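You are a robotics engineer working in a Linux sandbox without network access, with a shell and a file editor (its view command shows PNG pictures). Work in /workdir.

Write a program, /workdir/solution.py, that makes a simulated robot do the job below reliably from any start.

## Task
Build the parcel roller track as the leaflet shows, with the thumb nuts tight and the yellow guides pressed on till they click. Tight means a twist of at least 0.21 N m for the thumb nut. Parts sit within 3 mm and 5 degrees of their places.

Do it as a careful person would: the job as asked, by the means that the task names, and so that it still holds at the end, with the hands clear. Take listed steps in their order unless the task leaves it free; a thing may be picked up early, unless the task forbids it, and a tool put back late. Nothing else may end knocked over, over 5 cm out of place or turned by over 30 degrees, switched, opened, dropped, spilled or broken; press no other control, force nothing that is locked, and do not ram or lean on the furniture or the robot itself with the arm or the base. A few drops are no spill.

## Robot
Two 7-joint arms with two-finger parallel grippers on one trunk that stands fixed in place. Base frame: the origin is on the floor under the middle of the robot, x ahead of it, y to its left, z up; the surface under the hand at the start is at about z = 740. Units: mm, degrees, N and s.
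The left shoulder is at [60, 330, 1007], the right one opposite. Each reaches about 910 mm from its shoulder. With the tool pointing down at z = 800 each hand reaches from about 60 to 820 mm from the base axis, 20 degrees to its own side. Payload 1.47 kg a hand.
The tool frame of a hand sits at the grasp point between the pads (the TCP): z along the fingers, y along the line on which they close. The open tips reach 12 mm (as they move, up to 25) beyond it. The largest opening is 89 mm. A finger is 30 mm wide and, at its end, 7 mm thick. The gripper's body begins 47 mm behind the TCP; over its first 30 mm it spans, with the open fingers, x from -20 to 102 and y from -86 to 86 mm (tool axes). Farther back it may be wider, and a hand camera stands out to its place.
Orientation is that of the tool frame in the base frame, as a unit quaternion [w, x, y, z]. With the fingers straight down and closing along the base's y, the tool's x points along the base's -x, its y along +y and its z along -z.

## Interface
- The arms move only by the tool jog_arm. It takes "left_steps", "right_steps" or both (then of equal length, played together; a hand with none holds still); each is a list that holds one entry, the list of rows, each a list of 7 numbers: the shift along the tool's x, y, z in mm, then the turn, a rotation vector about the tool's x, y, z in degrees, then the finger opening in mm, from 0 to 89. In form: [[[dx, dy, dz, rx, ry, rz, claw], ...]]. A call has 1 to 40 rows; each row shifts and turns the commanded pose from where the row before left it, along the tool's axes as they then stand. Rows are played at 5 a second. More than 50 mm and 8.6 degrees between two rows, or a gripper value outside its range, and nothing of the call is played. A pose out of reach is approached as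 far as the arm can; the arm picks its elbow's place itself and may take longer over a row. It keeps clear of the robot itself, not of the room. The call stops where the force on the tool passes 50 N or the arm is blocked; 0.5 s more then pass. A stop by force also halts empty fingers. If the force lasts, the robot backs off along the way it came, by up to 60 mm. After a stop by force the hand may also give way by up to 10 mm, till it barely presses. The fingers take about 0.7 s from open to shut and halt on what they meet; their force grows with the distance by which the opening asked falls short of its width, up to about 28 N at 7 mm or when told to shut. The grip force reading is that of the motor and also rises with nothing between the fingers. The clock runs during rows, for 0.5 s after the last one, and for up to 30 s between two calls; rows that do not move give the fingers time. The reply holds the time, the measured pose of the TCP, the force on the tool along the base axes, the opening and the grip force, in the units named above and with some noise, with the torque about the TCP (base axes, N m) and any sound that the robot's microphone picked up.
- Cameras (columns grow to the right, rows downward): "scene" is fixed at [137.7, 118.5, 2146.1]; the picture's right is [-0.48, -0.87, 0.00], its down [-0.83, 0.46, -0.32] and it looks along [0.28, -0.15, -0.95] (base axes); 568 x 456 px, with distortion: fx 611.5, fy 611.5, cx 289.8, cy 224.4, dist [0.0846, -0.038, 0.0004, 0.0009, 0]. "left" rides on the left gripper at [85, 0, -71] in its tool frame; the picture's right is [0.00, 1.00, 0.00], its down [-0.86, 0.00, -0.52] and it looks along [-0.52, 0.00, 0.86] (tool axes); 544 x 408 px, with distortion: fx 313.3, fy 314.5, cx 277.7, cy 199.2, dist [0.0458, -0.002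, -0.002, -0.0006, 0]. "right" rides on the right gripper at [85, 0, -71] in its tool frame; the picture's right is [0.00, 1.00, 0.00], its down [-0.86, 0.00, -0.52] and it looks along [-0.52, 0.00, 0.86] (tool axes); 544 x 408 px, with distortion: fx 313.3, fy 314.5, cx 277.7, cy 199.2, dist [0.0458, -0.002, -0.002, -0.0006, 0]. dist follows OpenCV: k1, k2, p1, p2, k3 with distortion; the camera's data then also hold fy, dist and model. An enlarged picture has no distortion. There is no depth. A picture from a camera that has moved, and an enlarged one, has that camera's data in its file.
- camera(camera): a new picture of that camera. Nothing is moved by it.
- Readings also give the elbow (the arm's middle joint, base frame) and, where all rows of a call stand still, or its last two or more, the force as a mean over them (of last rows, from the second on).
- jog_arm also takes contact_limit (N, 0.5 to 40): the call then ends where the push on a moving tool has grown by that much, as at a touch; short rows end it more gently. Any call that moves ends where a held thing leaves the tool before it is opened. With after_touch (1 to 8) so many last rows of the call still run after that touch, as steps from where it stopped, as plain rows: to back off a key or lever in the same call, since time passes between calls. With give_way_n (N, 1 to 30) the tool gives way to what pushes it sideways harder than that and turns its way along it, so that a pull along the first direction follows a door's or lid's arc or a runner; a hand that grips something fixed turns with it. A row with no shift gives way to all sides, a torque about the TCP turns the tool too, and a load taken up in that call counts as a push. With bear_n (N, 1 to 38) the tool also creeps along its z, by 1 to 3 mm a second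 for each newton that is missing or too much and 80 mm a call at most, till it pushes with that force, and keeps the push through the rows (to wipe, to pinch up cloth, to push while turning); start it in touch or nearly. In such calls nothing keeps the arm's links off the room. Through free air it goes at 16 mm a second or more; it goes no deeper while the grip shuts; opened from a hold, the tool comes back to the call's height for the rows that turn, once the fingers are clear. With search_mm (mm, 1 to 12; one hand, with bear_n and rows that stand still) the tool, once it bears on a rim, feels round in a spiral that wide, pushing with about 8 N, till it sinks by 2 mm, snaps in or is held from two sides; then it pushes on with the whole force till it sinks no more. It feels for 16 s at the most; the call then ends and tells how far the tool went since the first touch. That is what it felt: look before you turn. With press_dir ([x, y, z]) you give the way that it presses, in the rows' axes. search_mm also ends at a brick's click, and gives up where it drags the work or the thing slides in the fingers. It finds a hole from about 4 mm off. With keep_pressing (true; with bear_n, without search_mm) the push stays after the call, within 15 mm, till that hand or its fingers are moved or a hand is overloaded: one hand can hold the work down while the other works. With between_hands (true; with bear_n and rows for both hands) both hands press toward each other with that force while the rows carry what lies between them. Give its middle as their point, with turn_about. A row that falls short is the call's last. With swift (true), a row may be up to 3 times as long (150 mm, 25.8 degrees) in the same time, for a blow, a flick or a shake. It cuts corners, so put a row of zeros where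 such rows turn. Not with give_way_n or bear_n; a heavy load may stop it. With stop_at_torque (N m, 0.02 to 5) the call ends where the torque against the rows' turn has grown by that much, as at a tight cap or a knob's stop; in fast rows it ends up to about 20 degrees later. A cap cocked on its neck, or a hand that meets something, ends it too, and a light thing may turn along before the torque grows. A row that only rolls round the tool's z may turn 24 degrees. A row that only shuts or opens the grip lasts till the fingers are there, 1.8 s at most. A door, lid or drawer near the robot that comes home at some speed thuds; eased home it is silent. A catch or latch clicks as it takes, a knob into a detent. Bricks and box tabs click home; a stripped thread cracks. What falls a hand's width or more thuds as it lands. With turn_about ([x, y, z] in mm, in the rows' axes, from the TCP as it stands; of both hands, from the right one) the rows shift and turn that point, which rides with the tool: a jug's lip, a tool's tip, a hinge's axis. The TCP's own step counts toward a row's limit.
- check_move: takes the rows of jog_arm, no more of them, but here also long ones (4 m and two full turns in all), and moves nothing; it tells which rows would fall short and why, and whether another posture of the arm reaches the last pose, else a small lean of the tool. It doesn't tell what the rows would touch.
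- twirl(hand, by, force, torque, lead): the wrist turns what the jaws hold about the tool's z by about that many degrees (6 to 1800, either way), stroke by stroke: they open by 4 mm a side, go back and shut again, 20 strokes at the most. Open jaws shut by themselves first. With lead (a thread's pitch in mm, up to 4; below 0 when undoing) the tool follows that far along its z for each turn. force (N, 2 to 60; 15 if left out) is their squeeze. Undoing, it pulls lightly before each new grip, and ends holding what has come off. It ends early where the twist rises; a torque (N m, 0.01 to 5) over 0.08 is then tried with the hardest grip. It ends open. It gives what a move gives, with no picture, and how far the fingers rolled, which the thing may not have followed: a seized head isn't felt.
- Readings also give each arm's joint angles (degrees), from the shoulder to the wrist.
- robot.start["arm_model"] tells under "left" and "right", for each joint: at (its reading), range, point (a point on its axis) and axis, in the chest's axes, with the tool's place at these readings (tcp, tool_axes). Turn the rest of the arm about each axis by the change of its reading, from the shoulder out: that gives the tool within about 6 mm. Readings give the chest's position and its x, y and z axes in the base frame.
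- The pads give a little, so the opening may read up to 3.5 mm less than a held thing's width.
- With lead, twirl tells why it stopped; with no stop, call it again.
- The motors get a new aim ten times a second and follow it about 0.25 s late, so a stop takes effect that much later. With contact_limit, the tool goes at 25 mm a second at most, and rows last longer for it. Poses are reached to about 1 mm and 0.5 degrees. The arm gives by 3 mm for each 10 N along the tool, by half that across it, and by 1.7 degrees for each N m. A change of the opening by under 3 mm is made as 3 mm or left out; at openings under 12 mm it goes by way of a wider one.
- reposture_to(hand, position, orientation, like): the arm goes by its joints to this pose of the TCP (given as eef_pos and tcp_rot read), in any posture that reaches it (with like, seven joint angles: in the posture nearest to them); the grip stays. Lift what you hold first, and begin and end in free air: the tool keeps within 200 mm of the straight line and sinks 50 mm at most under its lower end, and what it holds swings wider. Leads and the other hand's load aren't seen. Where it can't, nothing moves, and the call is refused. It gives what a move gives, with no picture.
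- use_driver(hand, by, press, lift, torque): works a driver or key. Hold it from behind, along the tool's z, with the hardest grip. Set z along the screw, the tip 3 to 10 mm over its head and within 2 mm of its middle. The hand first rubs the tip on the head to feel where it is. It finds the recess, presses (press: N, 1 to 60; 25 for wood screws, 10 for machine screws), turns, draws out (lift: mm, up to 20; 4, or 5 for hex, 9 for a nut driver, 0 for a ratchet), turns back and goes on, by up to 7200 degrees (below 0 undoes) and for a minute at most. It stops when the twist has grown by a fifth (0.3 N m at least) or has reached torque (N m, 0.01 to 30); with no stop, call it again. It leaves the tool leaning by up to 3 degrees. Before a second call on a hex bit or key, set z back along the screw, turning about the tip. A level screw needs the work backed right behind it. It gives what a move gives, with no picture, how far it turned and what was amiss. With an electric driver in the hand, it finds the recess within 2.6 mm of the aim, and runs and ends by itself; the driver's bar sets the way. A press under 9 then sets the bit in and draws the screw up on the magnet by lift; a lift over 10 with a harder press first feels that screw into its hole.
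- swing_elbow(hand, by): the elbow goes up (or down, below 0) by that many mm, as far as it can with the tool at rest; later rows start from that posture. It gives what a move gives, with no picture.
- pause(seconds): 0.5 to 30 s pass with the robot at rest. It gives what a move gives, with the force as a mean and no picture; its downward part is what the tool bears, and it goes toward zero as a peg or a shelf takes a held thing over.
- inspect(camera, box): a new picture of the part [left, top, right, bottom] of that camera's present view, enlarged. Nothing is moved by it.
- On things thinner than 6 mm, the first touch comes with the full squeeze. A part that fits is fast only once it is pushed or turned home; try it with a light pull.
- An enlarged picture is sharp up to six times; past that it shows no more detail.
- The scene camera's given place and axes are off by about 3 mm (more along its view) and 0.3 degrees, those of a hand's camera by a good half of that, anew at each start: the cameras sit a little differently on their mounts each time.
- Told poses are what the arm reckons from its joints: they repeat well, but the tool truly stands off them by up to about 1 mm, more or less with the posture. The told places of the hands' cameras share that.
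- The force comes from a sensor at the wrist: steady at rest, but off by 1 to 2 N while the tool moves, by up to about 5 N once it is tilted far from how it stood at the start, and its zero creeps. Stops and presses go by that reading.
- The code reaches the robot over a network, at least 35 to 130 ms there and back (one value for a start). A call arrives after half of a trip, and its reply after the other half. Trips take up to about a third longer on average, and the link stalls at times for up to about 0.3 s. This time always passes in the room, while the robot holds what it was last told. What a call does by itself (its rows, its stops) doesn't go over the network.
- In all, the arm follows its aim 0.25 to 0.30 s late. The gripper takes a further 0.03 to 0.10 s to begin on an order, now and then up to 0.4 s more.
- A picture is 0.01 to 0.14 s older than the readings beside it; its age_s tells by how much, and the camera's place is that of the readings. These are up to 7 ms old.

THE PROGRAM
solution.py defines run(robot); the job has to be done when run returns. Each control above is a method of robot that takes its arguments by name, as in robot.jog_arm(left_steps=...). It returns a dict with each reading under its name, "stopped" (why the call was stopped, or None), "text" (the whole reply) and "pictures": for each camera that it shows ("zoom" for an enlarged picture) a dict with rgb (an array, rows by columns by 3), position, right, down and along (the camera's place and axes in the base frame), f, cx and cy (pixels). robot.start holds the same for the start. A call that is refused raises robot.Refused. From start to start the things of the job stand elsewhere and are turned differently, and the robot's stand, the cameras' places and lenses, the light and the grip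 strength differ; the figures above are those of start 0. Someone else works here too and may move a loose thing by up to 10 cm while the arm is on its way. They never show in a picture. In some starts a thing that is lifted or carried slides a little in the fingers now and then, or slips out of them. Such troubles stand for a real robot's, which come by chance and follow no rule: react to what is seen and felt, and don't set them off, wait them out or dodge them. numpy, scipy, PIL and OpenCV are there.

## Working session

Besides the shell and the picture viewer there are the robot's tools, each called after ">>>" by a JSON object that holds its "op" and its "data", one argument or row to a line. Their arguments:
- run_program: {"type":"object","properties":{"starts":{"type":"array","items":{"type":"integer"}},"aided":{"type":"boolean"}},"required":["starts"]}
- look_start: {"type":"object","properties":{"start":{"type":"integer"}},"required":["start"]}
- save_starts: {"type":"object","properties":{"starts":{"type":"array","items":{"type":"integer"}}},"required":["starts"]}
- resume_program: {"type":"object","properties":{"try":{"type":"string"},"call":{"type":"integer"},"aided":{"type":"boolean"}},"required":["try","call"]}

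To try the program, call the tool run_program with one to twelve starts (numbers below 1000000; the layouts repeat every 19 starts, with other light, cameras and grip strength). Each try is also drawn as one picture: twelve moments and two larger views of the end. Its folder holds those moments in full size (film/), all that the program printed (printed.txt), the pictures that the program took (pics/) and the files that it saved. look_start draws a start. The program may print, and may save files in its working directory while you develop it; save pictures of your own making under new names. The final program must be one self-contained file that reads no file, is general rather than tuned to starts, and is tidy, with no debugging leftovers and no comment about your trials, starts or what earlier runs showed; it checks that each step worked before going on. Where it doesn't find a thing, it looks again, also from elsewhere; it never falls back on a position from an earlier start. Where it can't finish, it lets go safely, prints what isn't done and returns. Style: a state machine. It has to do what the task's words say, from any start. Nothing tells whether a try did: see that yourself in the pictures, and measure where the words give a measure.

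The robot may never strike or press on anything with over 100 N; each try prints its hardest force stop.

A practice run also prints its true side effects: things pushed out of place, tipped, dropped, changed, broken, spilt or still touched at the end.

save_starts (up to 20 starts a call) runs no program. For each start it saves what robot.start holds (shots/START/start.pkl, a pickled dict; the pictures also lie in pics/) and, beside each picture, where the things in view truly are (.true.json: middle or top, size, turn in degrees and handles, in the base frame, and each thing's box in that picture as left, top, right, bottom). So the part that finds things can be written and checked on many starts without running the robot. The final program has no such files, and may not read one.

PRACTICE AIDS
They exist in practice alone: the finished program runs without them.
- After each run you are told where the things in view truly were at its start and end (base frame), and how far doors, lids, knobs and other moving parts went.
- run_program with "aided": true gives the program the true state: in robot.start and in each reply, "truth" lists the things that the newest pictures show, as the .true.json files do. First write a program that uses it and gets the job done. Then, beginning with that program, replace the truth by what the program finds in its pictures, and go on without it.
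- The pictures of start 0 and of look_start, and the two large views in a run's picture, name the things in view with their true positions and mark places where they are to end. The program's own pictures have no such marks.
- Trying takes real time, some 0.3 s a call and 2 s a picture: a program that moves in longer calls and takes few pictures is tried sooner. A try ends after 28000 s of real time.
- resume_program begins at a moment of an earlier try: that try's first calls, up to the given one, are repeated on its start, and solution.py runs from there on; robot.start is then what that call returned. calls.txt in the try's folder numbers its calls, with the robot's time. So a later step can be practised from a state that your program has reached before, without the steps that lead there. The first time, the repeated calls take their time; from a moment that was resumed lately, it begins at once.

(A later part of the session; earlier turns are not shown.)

View /workdir/view/a.png

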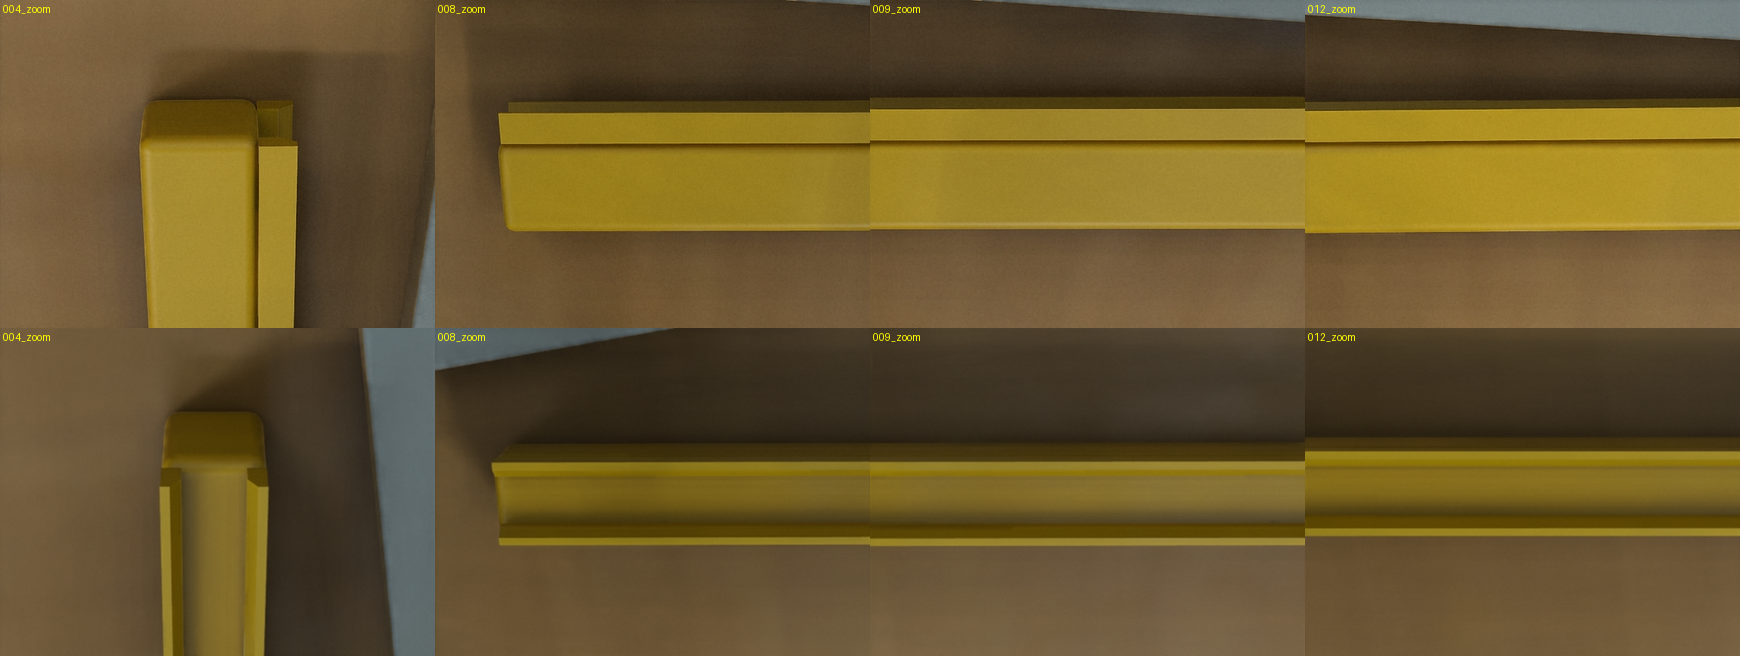

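```bash
cd /workdir; ls dev dev/src runs; wc -l dev/src/*.py; cat dev/build.sh; cat dev/src/00_head.py dev/src/10_shapes.py
```

```text
dev:
a1.py
a2.py
a3.py
a4.py
a5.py
build.sh
c1.py
cam.py
e1.py
e2.py
e3.py
e4.py
e5.py
f1.py
lib0.py
lib1.py
m1.py
mm.py
src
vt.py

dev/src:
00_head.py
10_shapes.py
20_vision.py
30_survey.py
40_arm.py

runs:
002_start0
003_start0
004_start11
004_start4
005_start0
006_start0
007_start1
008_start0
009_start0
010_start7
011_start7
012_start7
013_start1
013_start11
013_start16
013_start18
013_start4
013_start6
015_start7
016_start1
016_start11
016_start14
016_start4
   78 dev/src/00_head.py
  232 dev/src/10_shapes.py
  222 dev/src/20_vision.py
  112 dev/src/30_survey.py
  201 dev/src/40_arm.py
  845 total
#!/bin/bash
# build.sh [extra files]: joins the sources into solution.py
cd /workdir; python - "$@" <<'P'
import sys,glob
parts=[open(f).read().strip('\n') for f in sorted(glob.glob('dev/src/*.py'))+sys.argv[1:]]
open('solution.py','w').write('\n\n\n'.join(parts)+'\n')
P
python -m py_compile solution.py && wc -l solution.py
"""Builds the parcel roller track: rails, thumb nuts, rollers, side guides and end stop.

Things are found by fitting the edges of their models to the pictures, roughly in the scene
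camera and then finely in a hand camera. The job is a state machine (class Job). Lengths are in
mm, angles in degrees and forces in N; a pose is a 4 x 4 matrix, in the base frame unless stated.
"""
import itertools
import math
from dataclasses import dataclass, field, replace
from enum import Enum, auto
from functools import cached_property

import cv2
import numpy as np
from scipy.spatial import ConvexHull
from scipy.spatial.transform import Rotation

TABLE_Z, MAT_Z, BED_Z = 740.0, 749.0, 756.0


# --------------------------------------------------------------------------------------------
# Poses
# --------------------------------------------------------------------------------------------

def make_pose(position, axes):
    pose = np.eye(4)
    pose[:3, :3], pose[:3, 3] = axes, position
    return pose


def shift(x=0.0, y=0.0, z=0.0):
    return make_pose((x, y, z), np.eye(3))


def turn(x=0.0, y=0.0, z=0.0):
    """The pose that turns by the rotation vector (x, y, z)."""
    return make_pose((0, 0, 0), cv2.Rodrigues(np.radians([x, y, z]))[0])


def twist(six):
    return shift(*six[:3]) @ turn(*six[3:])


def untwist(pose):
    return np.r_[pose[:3, 3], Rotation.from_matrix(pose[:3, :3]).as_rotvec(degrees=True)]


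def invert(pose):
    return make_pose(-pose[:3, :3].T @ pose[:3, 3], pose[:3, :3].T)


def place(pose, points):
    return np.asarray(points, float) @ pose[:3, :3].T + pose[:3, 3]


def heading_of(vector):
    return math.degrees(math.atan2(vector[1], vector[0]))


def wrap(angle, period=360.0):
    return (angle + period / 2) % period - period / 2


def levelled(pose):
    """The pose with its z set upright."""
    return shift(*pose[:3, 3]) @ turn(z=heading_of(pose[:3, 0]))


def tilt_of(pose):
    return math.degrees(math.acos(min(1.0, abs(pose[2, 2]))))


def apart(a, b):
    return float(np.linalg.norm(a[:3, 3] - b[:3, 3]))


def ramp(value, zero, one):
    return np.clip((value - zero) / (one - zero), 0.0, 1.0)
# --------------------------------------------------------------------------------------------
# Models of the things
# --------------------------------------------------------------------------------------------

METAL, BLACK, YELLOW, RED, BLUE, WHITE, SHADE = range(7)


def block(xs, ys, zs):
    return np.array(list(itertools.product(xs, ys, zs)), float)


def lathe(profile, at=(0.0, 0.0), sides=24, lobes=0.0):
    """Corners of a round body along z from (radius, z) pairs; lobes is the height of six ribs."""
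    angle = np.arange(sides) * 2 * np.pi / sides
    ribs = lobes * np.cos(6 * angle)
    return np.vstack([np.c_[at[0] + (r + ribs) * np.cos(angle), at[1] + (r + ribs) * np.sin(angle),
                            np.full(sides, z)] for r, z in profile])


def extrude(section, half_length):
    """Corners of a bar along x from its (y, z) section."""
    return np.array([(x, y, z) for x in (-half_length, half_length) for y, z in section], float)


class Solid:
    """A convex piece of a thing, in one paint."""

    def __init__(self, paint, corners):
        self.paint, self.corners = paint, np.asarray(corners, float)
        self.hull = ConvexHull(self.corners)
        planes = np.unique(self.hull.equations.round(4), axis=0)
        self.normals, self.offsets = planes[:, :3], planes[:, 3]

    def depth(self, points):
        """How far outside the points lie; below 0 is inside."""
        return (points @ self.normals.T + self.offsets).max(axis=-1)

    def hides(self, eye, points):
        at_eye = self.normals @ eye + self.offsets + 0.04
        fall = at_eye - (points @ self.normals.T + self.offsets + 0.04)
        crossing = at_eye / np.where(np.abs(fall) < 1e-9, 1e-9, fall)
        enters = np.where(fall > -1e-9, crossing, 0.0).max(axis=1).clip(min=0.0)
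        leaves = np.where(fall <= -1e-9, crossing, 1.0).min(axis=1).clip(max=1.0)
        return enters < leaves

    def edge_samples(self):
        """Rows of: point, step along the edge, the normals of its two faces, paint."""
        rows, normals, facets = [], self.hull.equations[:, :3], self.hull.simplices
        for a, neighbours in enumerate(self.hull.neighbors):
            for b in neighbours[neighbours > a]:
                if normals[a] @ normals[b] < 0.9999:
                    start, end = self.corners[np.intersect1d(facets[a], facets[b])]
                    count = math.ceil(np.linalg.norm(end - start) ** 0.6 / 1.2)
                    step = (end - start) / count
                    rows += [np.r_[start + (k + 0.5) * step, step, normals[a], normals[b],
                                   self.paint] for k in range(count)]
        return np.array(rows)


class Shape:
    """A thing as a union of convex solids."""

    def __init__(self, solids):
        self.solids = solids
        corners = np.vstack([solid.corners for solid in solids])
        self.low, self.high = corners.min(axis=0), corners.max(axis=0)
        self.size = self.high - self.low
        self.box = block(*zip(self.low, self.high))

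    @cached_property
    def edges(self):
        """Samples of the edges that are not buried in another solid."""
        kept = []
        for solid in self.solids:
            rows = solid.edge_samples()
            for other in self.solids:
                if other is not solid:
                    rows = rows[other.depth(rows[:, :3]) > 0.03]
            kept.append(rows)
        return np.vstack(kept)

    def moved(self, pose):
        return Shape([Solid(solid.paint, place(pose, solid.corners)) for solid in self.solids])

    def laid(self, rotation):
        """The shape turned, with its origin in the middle of its box."""
        turned = self.moved(rotation)
        return turned.moved(shift(*-(turned.low + turned.high) / 2))


STUD_X, STUD_Y, STUD_HEIGHT, SOCKET_X = 152.0, 66.0, 17.0, 152.0
NOTCH_XS = 38.0 * np.arange(-3, 4)


def bed_shape():
    """The bed; its origin is the middle of its top and x runs along the arrow."""
    solids = [Solid(BLUE, block((-180, 180), (-85, 85), (-7, 0))),
              Solid(WHITE, block((-60, 20), (-8, 8), (0.1, 0.2))),
              Solid(WHITE, [(x, y, z) for x, y in ((18, -22.5), (18, 22.5), (60, 0))
                            for z in (0.1, 0.2)]),
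              Solid(BLUE, block((SOCKET_X - 9.4, SOCKET_X + 9.4), (-28.4, 28.4), (-1, 19.7))),
              Solid(METAL, block((SOCKET_X - 9.5, SOCKET_X + 9.5), (-28.5, 28.5), (19.8, 19.9)))]
    for at in itertools.product((-STUD_X, STUD_X), (-STUD_Y, STUD_Y)):
        solids.append(Solid(METAL, lathe([(3.9, -1), (3.9, STUD_HEIGHT - 0.7)], at, sides=12)))
    return Shape(solids)


def rail_shape():
    solids = [Solid(METAL, block((-166, 166), (-13, 13), (0, 4))),
              Solid(METAL, block((-128, 128), (-4, 4), (2, 19)))]
    walls = np.r_[-128.0, NOTCH_XS, 128.0]
    for left, right in zip(walls, walls[1:]):
        start, end = float(left > -128), float(right < 128)
        solids.append(Solid(METAL, np.vstack([
            block((left + 3.3 * start, right - 3.3 * end), (-4, 4), (2, 26)),
            block((left + 6.3 * start, right - 6.3 * end), (-4, 4), (34,))])))
    for x in (-STUD_X, STUD_X):
        solids.append(Solid(SHADE, lathe([(4.8, 4.1), (4.8, 4.2)], (x, 0), sides=12)))
    return Shape(solids)


def nut_shape():
    return Shape([Solid(BLACK, lathe([(8.75, 0), (8.75, 18)])),
                  Solid(BLACK, lathe([(12.9, 15), (14.4, 16.5), (14.4, 35), (12.6, 37)],
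                                     sides=36, lobes=1.0))])


def roller_shape():
    return Shape([Solid(METAL, lathe([(12.5, -56.5), (12.5, 56.5)])),
                  Solid(BLACK, lathe([(5.3, -60.5), (5.3, 60.5)], sides=12)),
                  Solid(METAL, lathe([(3, -70.7), (3, 70.7)], sides=12))
                  ]).moved(turn(y=90))


def guide_shape():
    solids = [Solid(YELLOW, extrude([(y, z) for y in (-7, 7) for z in (5, 21)], 128))]
    for side in (-1, 1):
        section = [(7, 6), (7, 0), (5.6, 0), (4.2, 2.5), (4.2, 6)]
        solids.append(Solid(YELLOW, extrude([(side * y, z) for y, z in section], 128)))
    return Shape(solids)


def stop_shape():
    return Shape([Solid(RED, np.vstack([block((-25, 25), (-6, 6), (-29, 29)),
                                        block((-23.5, 23.5), (-4.5, 4.5), (-31, 31))]))])


def tip_reach(opening):
    """How far the finger tips stand beyond the TCP."""
    return float(np.interp(opening, (0, 20, 35, 45, 60, 89), (23.9, 24.8, 24.2, 23.1, 20.7, 12.0)))


def finger_blocks(opening):
    """Corners of the fingers' tips, shanks and links, in the tool frame."""
    inner, tip = opening / 2, tip_reach(opening)
    pieces = []
    for side in (-1, 1):
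        def slab(thickness, *heights):
            return block((-15, 15), (side * inner, side * (inner + thickness)), heights)
        pieces += [slab(6.5, tip, tip - 18), slab(12, tip - 17, tip - 40),
                   np.vstack([slab(16, tip - 38), slab(48 - inner / 4, tip - 68)])]
    return pieces


def open_finger_tips():
    """The outline of the fully open finger tips that a hand camera sees, in the tool frame."""
    solids = []
    for side in (-1, 1):
        solids += [Solid(BLACK, block((-0.7, 14.3), (side * 46.3, side * 52.45), (-5.4, 11.55))),
                   Solid(BLACK, block((-14.7, 13.3), (side * 44.45, side * 47.3), (-21.4, 11.05)))]
    shape = Shape(solids).moved(invert(CAMERA_TILT))
    x, _, z = place(CAMERA_TILT, shape.edges[:, :3]).T
    shape.edges = shape.edges[(z > -5) | ((x < -2) & (z > -20))]
    return shape


CAMERA_TILT = turn(y=-31.2)
CAMERA_IN_TOOL = shift(85, 0, -71) @ CAMERA_TILT @ turn(z=90)
OPEN_FINGER_TIPS = open_finger_tips()
BED = bed_shape()


@dataclass(frozen=True, eq=False)
class Lie:
    """A way in which a part can rest. Its z is up, and the fingers close on it along y."""
    shape: Shape
    to_lie: np.ndarray      # the turn from the part's fitted attitude to this one
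    width: float            # between the pads
    depth: float            # of the finger tips under its top
    spots: tuple = (0,)     # along x, where it may be gripped

    @property
    def upright(self):
        return np.allclose(self.to_lie, np.eye(4))


@dataclass(frozen=True, eq=False)
class Kind:
    name: str
    count: int
    paint: int
    lies: tuple
    bar: tuple              # length and width of its look from above, and that look's height
    headings: tuple = (0, 180)      # the turns about z that leave it as it is


def make_lies(shape, *rows):
    return tuple(Lie(shape.laid(rotation), rotation, *rest) for rotation, *rest in rows)


RAIL_SPOTS = (0, -19, 19, -57, 57, -95, 95)
GUIDE_SPOTS = (0, -25, 25, -50, 50, -75, 75, -100, 100)
RAIL = Kind("rail", 2, METAL, make_lies(rail_shape(),
                                        (turn(), 8, 24, RAIL_SPOTS),
                                        (turn(x=106.7), 34, 20, RAIL_SPOTS)), (332, 26, 753))
NUT = Kind("thumb nut", 4, BLACK, make_lies(nut_shape(),
                                            (turn(), 31, 13),
                                            (turn(y=90), 31, 22, (8,)),
                                            (turn(y=180), 31, 30)),
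           (26, 26, 774), tuple(range(0, 360, 30)))
ROLLER = Kind("roller", 7, METAL, make_lies(roller_shape(), (turn(), 25, 17, (0, -15, 15, -30, 30))),
              (113, 25, 762))
GUIDE = Kind("side guide", 2, YELLOW, make_lies(guide_shape(),
                                                (turn(), 14, 13, GUIDE_SPOTS),
                                                (turn(x=90), 21, 11, GUIDE_SPOTS),
                                                (turn(x=180), 14, 16, GUIDE_SPOTS)), (256, 14, 760))
STOP = Kind("end stop", 1, RED, make_lies(stop_shape(),
                                          (turn(), 12, 22),
                                          (turn(y=90), 12, 22, (0, -15, 15)),
                                          (turn(z=90) @ turn(x=90), 50, 10, (0, -15, 15))),
            (50, 14, 775))
KINDS = (RAIL, NUT, ROLLER, GUIDE, STOP)
```

```bash
cd /workdir; cat dev/src/20_vision.py dev/src/30_survey.py
```

```text
# --------------------------------------------------------------------------------------------
# Vision: fitting models to pictures
# --------------------------------------------------------------------------------------------

def sample(image, uv):
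    flat = uv.reshape(len(uv), -1, 2).astype(np.float32)
    values = cv2.remap(image, flat, None, cv2.INTER_LINEAR, borderMode=cv2.BORDER_REPLICATE)
    return values.reshape(uv.shape[:-1] + image.shape[2:])


def edge_field(rgb):
    """Per pixel the doubled direction of the colour gradient; its length nears 1 at an edge."""
    level = cv2.blur(rgb.mean(axis=2), (5, 5))[..., None] + 15.0
    gx, gy = (cv2.Sobel(rgb, cv2.CV_32F, *order) / (8 * level) for order in ((1, 0), (0, 1)))
    xx, yy, xy = (gx * gx).sum(axis=2), (gy * gy).sum(axis=2), (gx * gy).sum(axis=2)
    total = xx + yy + 6 * np.median(xx + yy) + 0.03 ** 2
    return np.dstack([(xx - yy) / total, 2 * xy / total]).astype(np.float32)


def paint_field(rgb):
    """Per pixel how well it matches each paint, from 0 to 1."""
    red, green, blue = np.moveaxis(np.log(rgb + 3.0), 2, 0)
    warm, cool = red - green + 0.1, blue - green
    tinge = np.maximum(np.abs(warm), np.abs(cool))
    light = rgb.max(axis=2)
    mat = light[(tinge < 0.1) & (light > 55)]
    light = light / (np.percentile(mat, 40) if mat.size > 500 else 100.0)
    grey = ramp(tinge, 0.36, 0.22)
    paints = {METAL: grey * ramp(light, 0.25, 0.45),
              BLACK: ramp(light, 0.72, 0.52) * ramp(tinge, 0.6, 0.35) * ramp(cool - warm, 0.5, 0.3),
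              YELLOW: ramp(cool, -0.8, -1.1) * ramp(warm, 0.75, 0.55),
              RED: ramp(warm, 0.55, 0.85) * ramp(cool, -0.75, -0.45),
              BLUE: ramp(cool - warm, 0.2, 0.4),
              WHITE: grey * ramp(light, 0.8, 1.1),
              SHADE: ramp(light, 1.3, 0.8)}
    return np.dstack([paints[paint] for paint in sorted(paints)]).astype(np.float32)


@dataclass
class Outline:
    """The edges of a shape that one view shows."""
    view: "View"
    points: np.ndarray      # in the shape's frame
    normals: np.ndarray     # in the picture, pointing away from the shape
    weights: np.ndarray
    paints: np.ndarray
    rim: np.ndarray         # on the silhouette, as opposed to a crease

    def pixels(self, pose):
        return self.view.pixel(place(pose, self.points))

    def slopes(self, pose):
        """How the pixels move with each of the pose's six freedoms."""
        here = self.pixels(pose)
        return np.stack([(self.pixels(pose @ twist(step)) - here) / 0.05
                         for step in 0.05 * np.eye(6)], axis=-1)

    def paint_match(self, uv):
        """Whether the paint lies inside the edge and, at a rim, not outside. uv is (n, k, 2)."""
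        height, width, count = self.view.paints.shape
        found = []
        for side in (-2.0, 2.0):
            u, v = np.moveaxis(np.rint(uv + side * self.normals[:, None]).astype(int), -1, 0)
            index = (v.clip(0, height - 1) * width + u.clip(0, width - 1)) * count
            found.append(self.view.paints.ravel()[index + self.paints[:, None]])
        plain = self.rim & (self.paints != METAL) & (self.paints != SHADE)
        return (0.1 + 0.9 * found[0]) * (1.0 - 0.6 * plain[:, None] * found[1])

    def response(self, uv):
        """How well the picture shows each edge at the pixels uv, from 0 to 1."""
        edges = sample(self.view.edges, uv)
        nx, ny = self.normals[:, :1], self.normals[:, 1:]
        along_normal = edges[..., 0] * (nx * nx - ny * ny) + edges[..., 1] * 2 * nx * ny
        return along_normal.clip(min=0.0) * self.paint_match(uv)

    def nearest_edges(self, pose, radius):
        """The best edge within radius pixels of each sample: its pixel and its quality."""
        offsets = np.arange(-radius - 1, radius + 1.01, 0.5)
        line = self.pixels(pose)[:, None] + offsets[:, None] * self.normals[:, None]
        sideways = self.normals[:, None, ::-1] * (1, -1)
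        colour = sum(sample(self.view.rgb, line + s * sideways) for s in (-1, 0, 1)) / 3
        slope = np.linalg.norm(colour[:, 2:] - colour[:, :-2], axis=2)
        before, peak, after = slope[:, :-2], slope[:, 1:-1], slope[:, 2:]
        line, offsets = line[:, 2:-2], offsets[2:-2]
        quality = peak / (peak + 0.06 * colour[:, 2:-2].mean(axis=2) + 1.5) * self.response(line)
        quality *= (peak >= before) & (peak > after)
        best = np.arange(len(line)), (quality * np.exp(-(offsets / radius) ** 2)).argmax(axis=1)
        bend = np.minimum(before[best] - 2 * peak[best] + after[best], -1e-6)
        finer = (0.25 * (before[best] - after[best]) / bend).clip(-0.25, 0.25)
        return line[best] + finer[:, None] * self.normals, quality[best]


class View:
    """A picture with its camera. blind marks the pixels that show the robot itself."""

    def __init__(self, picture):
        self.pose = make_pose(picture["position"],
                              np.c_[picture["right"], picture["down"], picture["along"]])
        self.focus = np.array([picture["f"], picture.get("fy", picture["f"])], float)
        self.centre = np.array([picture["cx"], picture["cy"]], float) - 0.5
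        self.dist = picture.get("dist")
        self.rgb = cv2.GaussianBlur(np.asarray(picture["rgb"], np.float32), (0, 0), 0.7)
        self.blind = np.zeros(self.rgb.shape[:2], np.uint8)

    @cached_property
    def edges(self):
        return edge_field(self.rgb)

    @cached_property
    def paints(self):
        return paint_field(self.rgb)

    def pixel(self, points):
        """Where points of the base frame show; those behind the camera land far outside."""
        local = (points - self.pose[:3, 3]) @ self.pose[:3, :3]
        flat = (local[..., :2] / local[..., 2:].clip(min=1.0)).clip(-2.0, 2.0)
        if self.dist is not None:
            k1, k2, p1, p2, k3 = self.dist
            x, y = flat[..., 0], flat[..., 1]
            r2 = x * x + y * y
            gain = 1 + r2 * (k1 + r2 * (k2 + r2 * k3))
            flat = np.stack([x * gain + 2 * p1 * x * y + p2 * (r2 + 2 * x * x),
                             y * gain + p1 * (r2 + 2 * y * y) + 2 * p2 * x * y], axis=-1)
        return self.centre + self.focus * flat

    def shows(self, uv, margin=4):
        height, width = self.blind.shape
        u, v = np.moveaxis(np.rint(uv).astype(int), -1, 0)
        inside = (u >= margin) & (u < width - margin) & (v >= margin) & (v < height - margin)
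        return inside & (self.blind[v.clip(0, height - 1), u.clip(0, width - 1)] == 0)

    def outline(self, shape, pose, others=()):
        """The visible edges of the shape; others holds the (shape, pose) pairs that may hide it."""
        rows, eye = shape.edges, place(invert(pose), self.pose[:3, 3])
        sight = eye - rows[:, :3]
        sight /= np.linalg.norm(sight, axis=1, keepdims=True)
        first, second = (sight * rows[:, 6:9]).sum(axis=1), (sight * rows[:, 9:12]).sum(axis=1)
        rim = first * second <= 0
        sharp = ((rows[:, 6:9] * rows[:, 9:12]).sum(axis=1) < 0.85) & (rows[:, 12] != BLACK)
        crease = sharp & (np.minimum(first, second) > 0.15)
        keep = (rim | crease) & self.shows(self.pixel(place(pose, rows[:, :3])))
        rows, rim = rows[keep], rim[keep]
        for other, other_pose in [(shape, pose), *others]:
            to_other = invert(other_pose)
            eye, points = place(to_other, self.pose[:3, 3]), place(to_other @ pose, rows[:, :3])
            seen = ~np.any([solid.hides(eye, points) for solid in other.solids], axis=0)
            rows, rim = rows[seen], rim[seen]
        here = self.pixel(place(pose, rows[:, :3]))
        run = self.pixel(place(pose, rows[:, :3] + rows[:, 3:6])) - here
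        outward = self.pixel(place(pose, rows[:, :3] + rows[:, 6:9] + rows[:, 9:12])) - here
        length = np.linalg.norm(run, axis=1) + 1e-9
        normals = run[:, ::-1] * (1, -1) / length[:, None]
        normals *= np.where((normals * outward).sum(axis=1) < 0, -1, 1)[:, None]
        return Outline(self, rows[:, :3], normals, np.minimum(length / 4, 1) * np.where(rim, 1, 0.6),
                       rows[:, 12].astype(int), rim)


@dataclass
class Fit:
    pose: np.ndarray
    match: float        # the share of the expected edges that the pictures show
    amount: float       # how many edge samples were expected

    @property
    def evidence(self):
        return (self.match - 0.3) * self.amount


def outlines_of(views, shape, pose, others):
    near = [(other, at) for other, at in others
            if apart(at, pose) < 100 + (other.size.max() + shape.size.max()) / 2]
    return [o for o in (view.outline(shape, pose, near) for view in views) if len(o.points)]


def judge(views, shape, pose, others=()):
    """How well the views show the shape at this pose."""
    shown = amount = 0.0
    for outline in outlines_of(views, shape, pose, others):
        shown += outline.weights @ outline.response(outline.pixels(pose)[:, None])[:, 0]
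        amount += outline.weights.sum()
    return Fit(pose, shown / max(amount, 1.0), amount)


def search(view, shape, pose, spans, others=()):
    """The best pose on grids that reach spans along each of the six freedoms, two at a time."""
    outlines = outlines_of([view], shape, pose, others)
    if not outlines:
        return pose
    outline, best = outlines[0], np.zeros(6)
    here, slopes = outline.pixels(pose), outline.slopes(pose)
    grids = {}
    for axis in np.flatnonzero(spans):
        pixels = spans[axis] * np.percentile(np.linalg.norm(slopes[..., axis], axis=1), 80)
        grids[axis] = np.linspace(-spans[axis], spans[axis], 2 * int(min(pixels / 1.4, 14)) + 3)
    pairs = [pair for pair in ((1, 5), (0, 1), (2, 4), (0, 2), (0, 5)) if set(pair) <= set(grids)]
    for pair in (pairs or [tuple(grids)]) * 2:
        values = np.array(list(itertools.product(*(grids[axis] for axis in pair))))
        trials = np.tile(best, (len(values), 1))
        trials[:, pair] = values
        scores = outline.weights @ outline.response(here[:, None] + (slopes @ trials.T).swapaxes(1, 2))
        scores *= 1 - 0.03 * ((values / np.take(spans, pair)) ** 2).sum(axis=1)
        best = trials[scores.argmax()]
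    return pose @ twist(best)


def refine(views, shape, pose, spread, others=(), prior=None):
    """Pulls the model's edges onto the pictures'. spread is the doubt in prior's six freedoms."""
    to_prior = invert(pose if prior is None else prior)
    stiffness = np.diag(1.0 / np.square(spread))
    for radius in (3.0, 2.0, 1.5):
        outlines = outlines_of(views, shape, pose, others)
        targets = [outline.nearest_edges(pose, radius) for outline in outlines]
        for _ in range(3):
            normal, pull = stiffness.copy(), -stiffness @ untwist(to_prior @ pose)
            for outline, (target, quality) in zip(outlines, targets):
                miss = ((target - outline.pixels(pose)) * outline.normals).sum(axis=1)
                slopes = np.einsum("ni,nij->nj", outline.normals, outline.slopes(pose))
                weights = outline.weights * quality / (1 + (miss / (0.35 * radius)) ** 2)
                normal += slopes.T @ (slopes * weights[:, None])
                pull += slopes.T @ (weights * miss)
            pose = pose @ twist(np.linalg.solve(normal, pull))
    return judge(views, shape, pose, others)
# --------------------------------------------------------------------------------------------
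# Vision: finding things anywhere on the table
# --------------------------------------------------------------------------------------------

MAT_IN_BED = ((-445, 447), (-232, 128))     # ranges along the bed's x and y
TABLE_IN_BED = ((-640, 600), (-265, 230))
BED_BAR = (360, 170, BED_Z)


def within(ranges, point):
    return all(low <= value <= high for (low, high), value in zip(ranges, point))


def floor_under(bed, point):
    local = place(invert(bed), point)
    if within(zip(BED.low[:2], BED.high[:2]), local):
        return BED_Z
    return MAT_Z if within(MAT_IN_BED, local) else TABLE_Z


def stitch(whole, tiles, zoom=2.6):
    """One large view without distortion, from enlarged parts of the picture whole."""
    height, width = (round(zoom * size) for size in whole["rgb"].shape[:2])
    f, cx, cy = zoom * whole["f"], zoom * whole["cx"], zoom * whole["cy"]
    total, weight = np.zeros((height, width, 3), np.float32), np.zeros((height, width), np.float32)
    for tile in tiles:
        scale = f / tile["f"]
        warp = np.array([[scale, 0, cx - 0.5 - scale * (tile["cx"] - 0.5)],
                         [0, scale, cy - 0.5 - scale * (tile["cy"] - 0.5)]])
        inside = np.pad(np.ones(np.subtract(tile["rgb"].shape[:2], 20), np.uint8), 10)
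        fade = cv2.warpAffine(cv2.distanceTransform(inside, cv2.DIST_L1, 3), warp, (width, height))
        total += cv2.warpAffine(tile["rgb"], warp, (width, height)) * fade[..., None]
        weight += fade
    view = View({**tiles[0], "rgb": total / weight.clip(min=1e-3)[..., None],
                 "f": f, "fy": f, "cx": cx, "cy": cy})
    view.blind[weight < 1] = 1
    return view


def bar_candidates(view, paint, bar, centre, ranges, count):
    """Poses where the view, seen from above, looks like a bar of this paint; the best first."""
    length, width, height = bar
    cell = 2.0 if width < 100 else 5.0
    xs, ys = (np.arange(low, high, cell) for low, high in ranges)
    corner = shift(*centre[:2, 3], height) @ turn(z=heading_of(centre[:3, 0])) @ shift(xs[0], ys[0])
    uv = view.pixel(place(corner, np.dstack([*np.meshgrid(xs - xs[0], ys - ys[0]),
                                             np.zeros((len(ys), len(xs)))])))
    seen = view.shows(uv)
    layers = sample(np.ascontiguousarray(view.paints[..., paint]), uv) * seen
    if paint == METAL:
        layers = np.dstack([layers, edge_field(sample(view.rgb, uv)) * seen[..., None]])
    long, wide = round(length / cell), round(width / cell)
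    side = math.ceil(math.hypot(len(xs), len(ys)))
    best, best_angle = np.zeros(seen.shape, np.float32), np.zeros(seen.shape)
    for angle in np.arange(0, 180, 180 / round(long * 0.7) if length > width else 180):
        warp = cv2.getRotationMatrix2D((len(xs) / 2, len(ys) / 2), angle, 1.0)
        warp[:, 2] += (side - len(xs)) / 2, (side - len(ys)) / 2
        turned = cv2.warpAffine(layers, warp, (side, side))
        if paint == METAL:
            double = math.radians(2 * angle)
            across = turned[..., 1] * math.cos(double) + turned[..., 2] * math.sin(double)
            sides = cv2.dilate(cv2.blur(-across, (long, 1)), np.ones((3, 1)))
            ends = cv2.dilate(cv2.blur(across, (1, wide)), np.ones((1, 3)))
            score = cv2.blur(turned[..., 0], (long, wide)) * sum(
                np.roll(edge, way * (size // 2), axis).clip(min=0) / 4
                for edge, size, axis in ((sides, wide, 0), (ends, long, 1)) for way in (-1, 1))
        else:
            inner = cv2.boxFilter(turned, -1, (long, wide), normalize=False)
            outer = cv2.boxFilter(turned, -1, (long + 12, wide + 12), normalize=False)
            score = inner / (long * wide) - 0.5 * (outer - inner) / (12 * (long + wide + 12))
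        score = cv2.warpAffine(score, warp, seen.shape[::-1], flags=cv2.WARP_INVERSE_MAP)
        best_angle[score > best] = angle
        best = np.maximum(best, score)
    found = []
    while len(found) < count and best.max() > 0.2:
        row, column = np.unravel_index(best.argmax(), best.shape)
        found.append(corner @ shift(column * cell, row * cell) @ turn(z=best_angle[row, column]))
        spot = ((float(column), float(row)), (max(long / 2, 12), max(wide, 10)), best_angle[row, column])
        cv2.fillConvexPoly(best, cv2.boxPoints(spot).round().astype(np.int32), 0.0)
    return found


def find_bed(view):
    """The bed's fit in a view of the whole table, or None."""
    fits = []
    for pose in bar_candidates(view, BLUE, BED_BAR, np.eye(4), ((300, 1050), (-600, 600)), 2):
        for way in (0, 180):
            rough = search(view, BED, pose @ turn(z=way), (15, 15, 0, 0, 0, 4))
            fits.append(refine([view], BED, rough, (10, 10, 5, 0.3, 0.3, 3)))
    return max((fit for fit in fits if fit.match > 0.35), key=lambda fit: fit.evidence, default=None)


def fit_resting(views, kind, guesses, bed, others, reach):
    """The lie and fit of a part that rests within reach of one of the guessed poses."""
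    best = None
    for guess in guesses:
        for lie in kind.lies:
            half = lie.shape.size / 2
            ways = (0, 180) if lie.shape.size[0] > 100 else range(0, 360, 30)
            if lie.upright and kind is not STOP:
                ways = (0, 30) if kind is NUT else (0,)
            swing = min(math.degrees(reach / half[0]), 16)
            for way in ways:
                start = levelled(guess) @ turn(z=way)
                start[2, 3] = floor_under(bed, guess[:3, 3]) + half[2]
                sight = start[:3, 3] - views[0].pose[:3, 3]
                start[:2, 3] += (start[2, 3] - guess[2, 3]) * sight[:2] / sight[2]
                pose = search(views[0], lie.shape, start, (reach, reach, 0, 0, 0, swing), others)
                fit = refine(views, lie.shape, pose, (10, 10, 4, 2, 2, 10), others)
                if best is None or fit.evidence > best[1].evidence:
                    best = lie, fit
    return best
```

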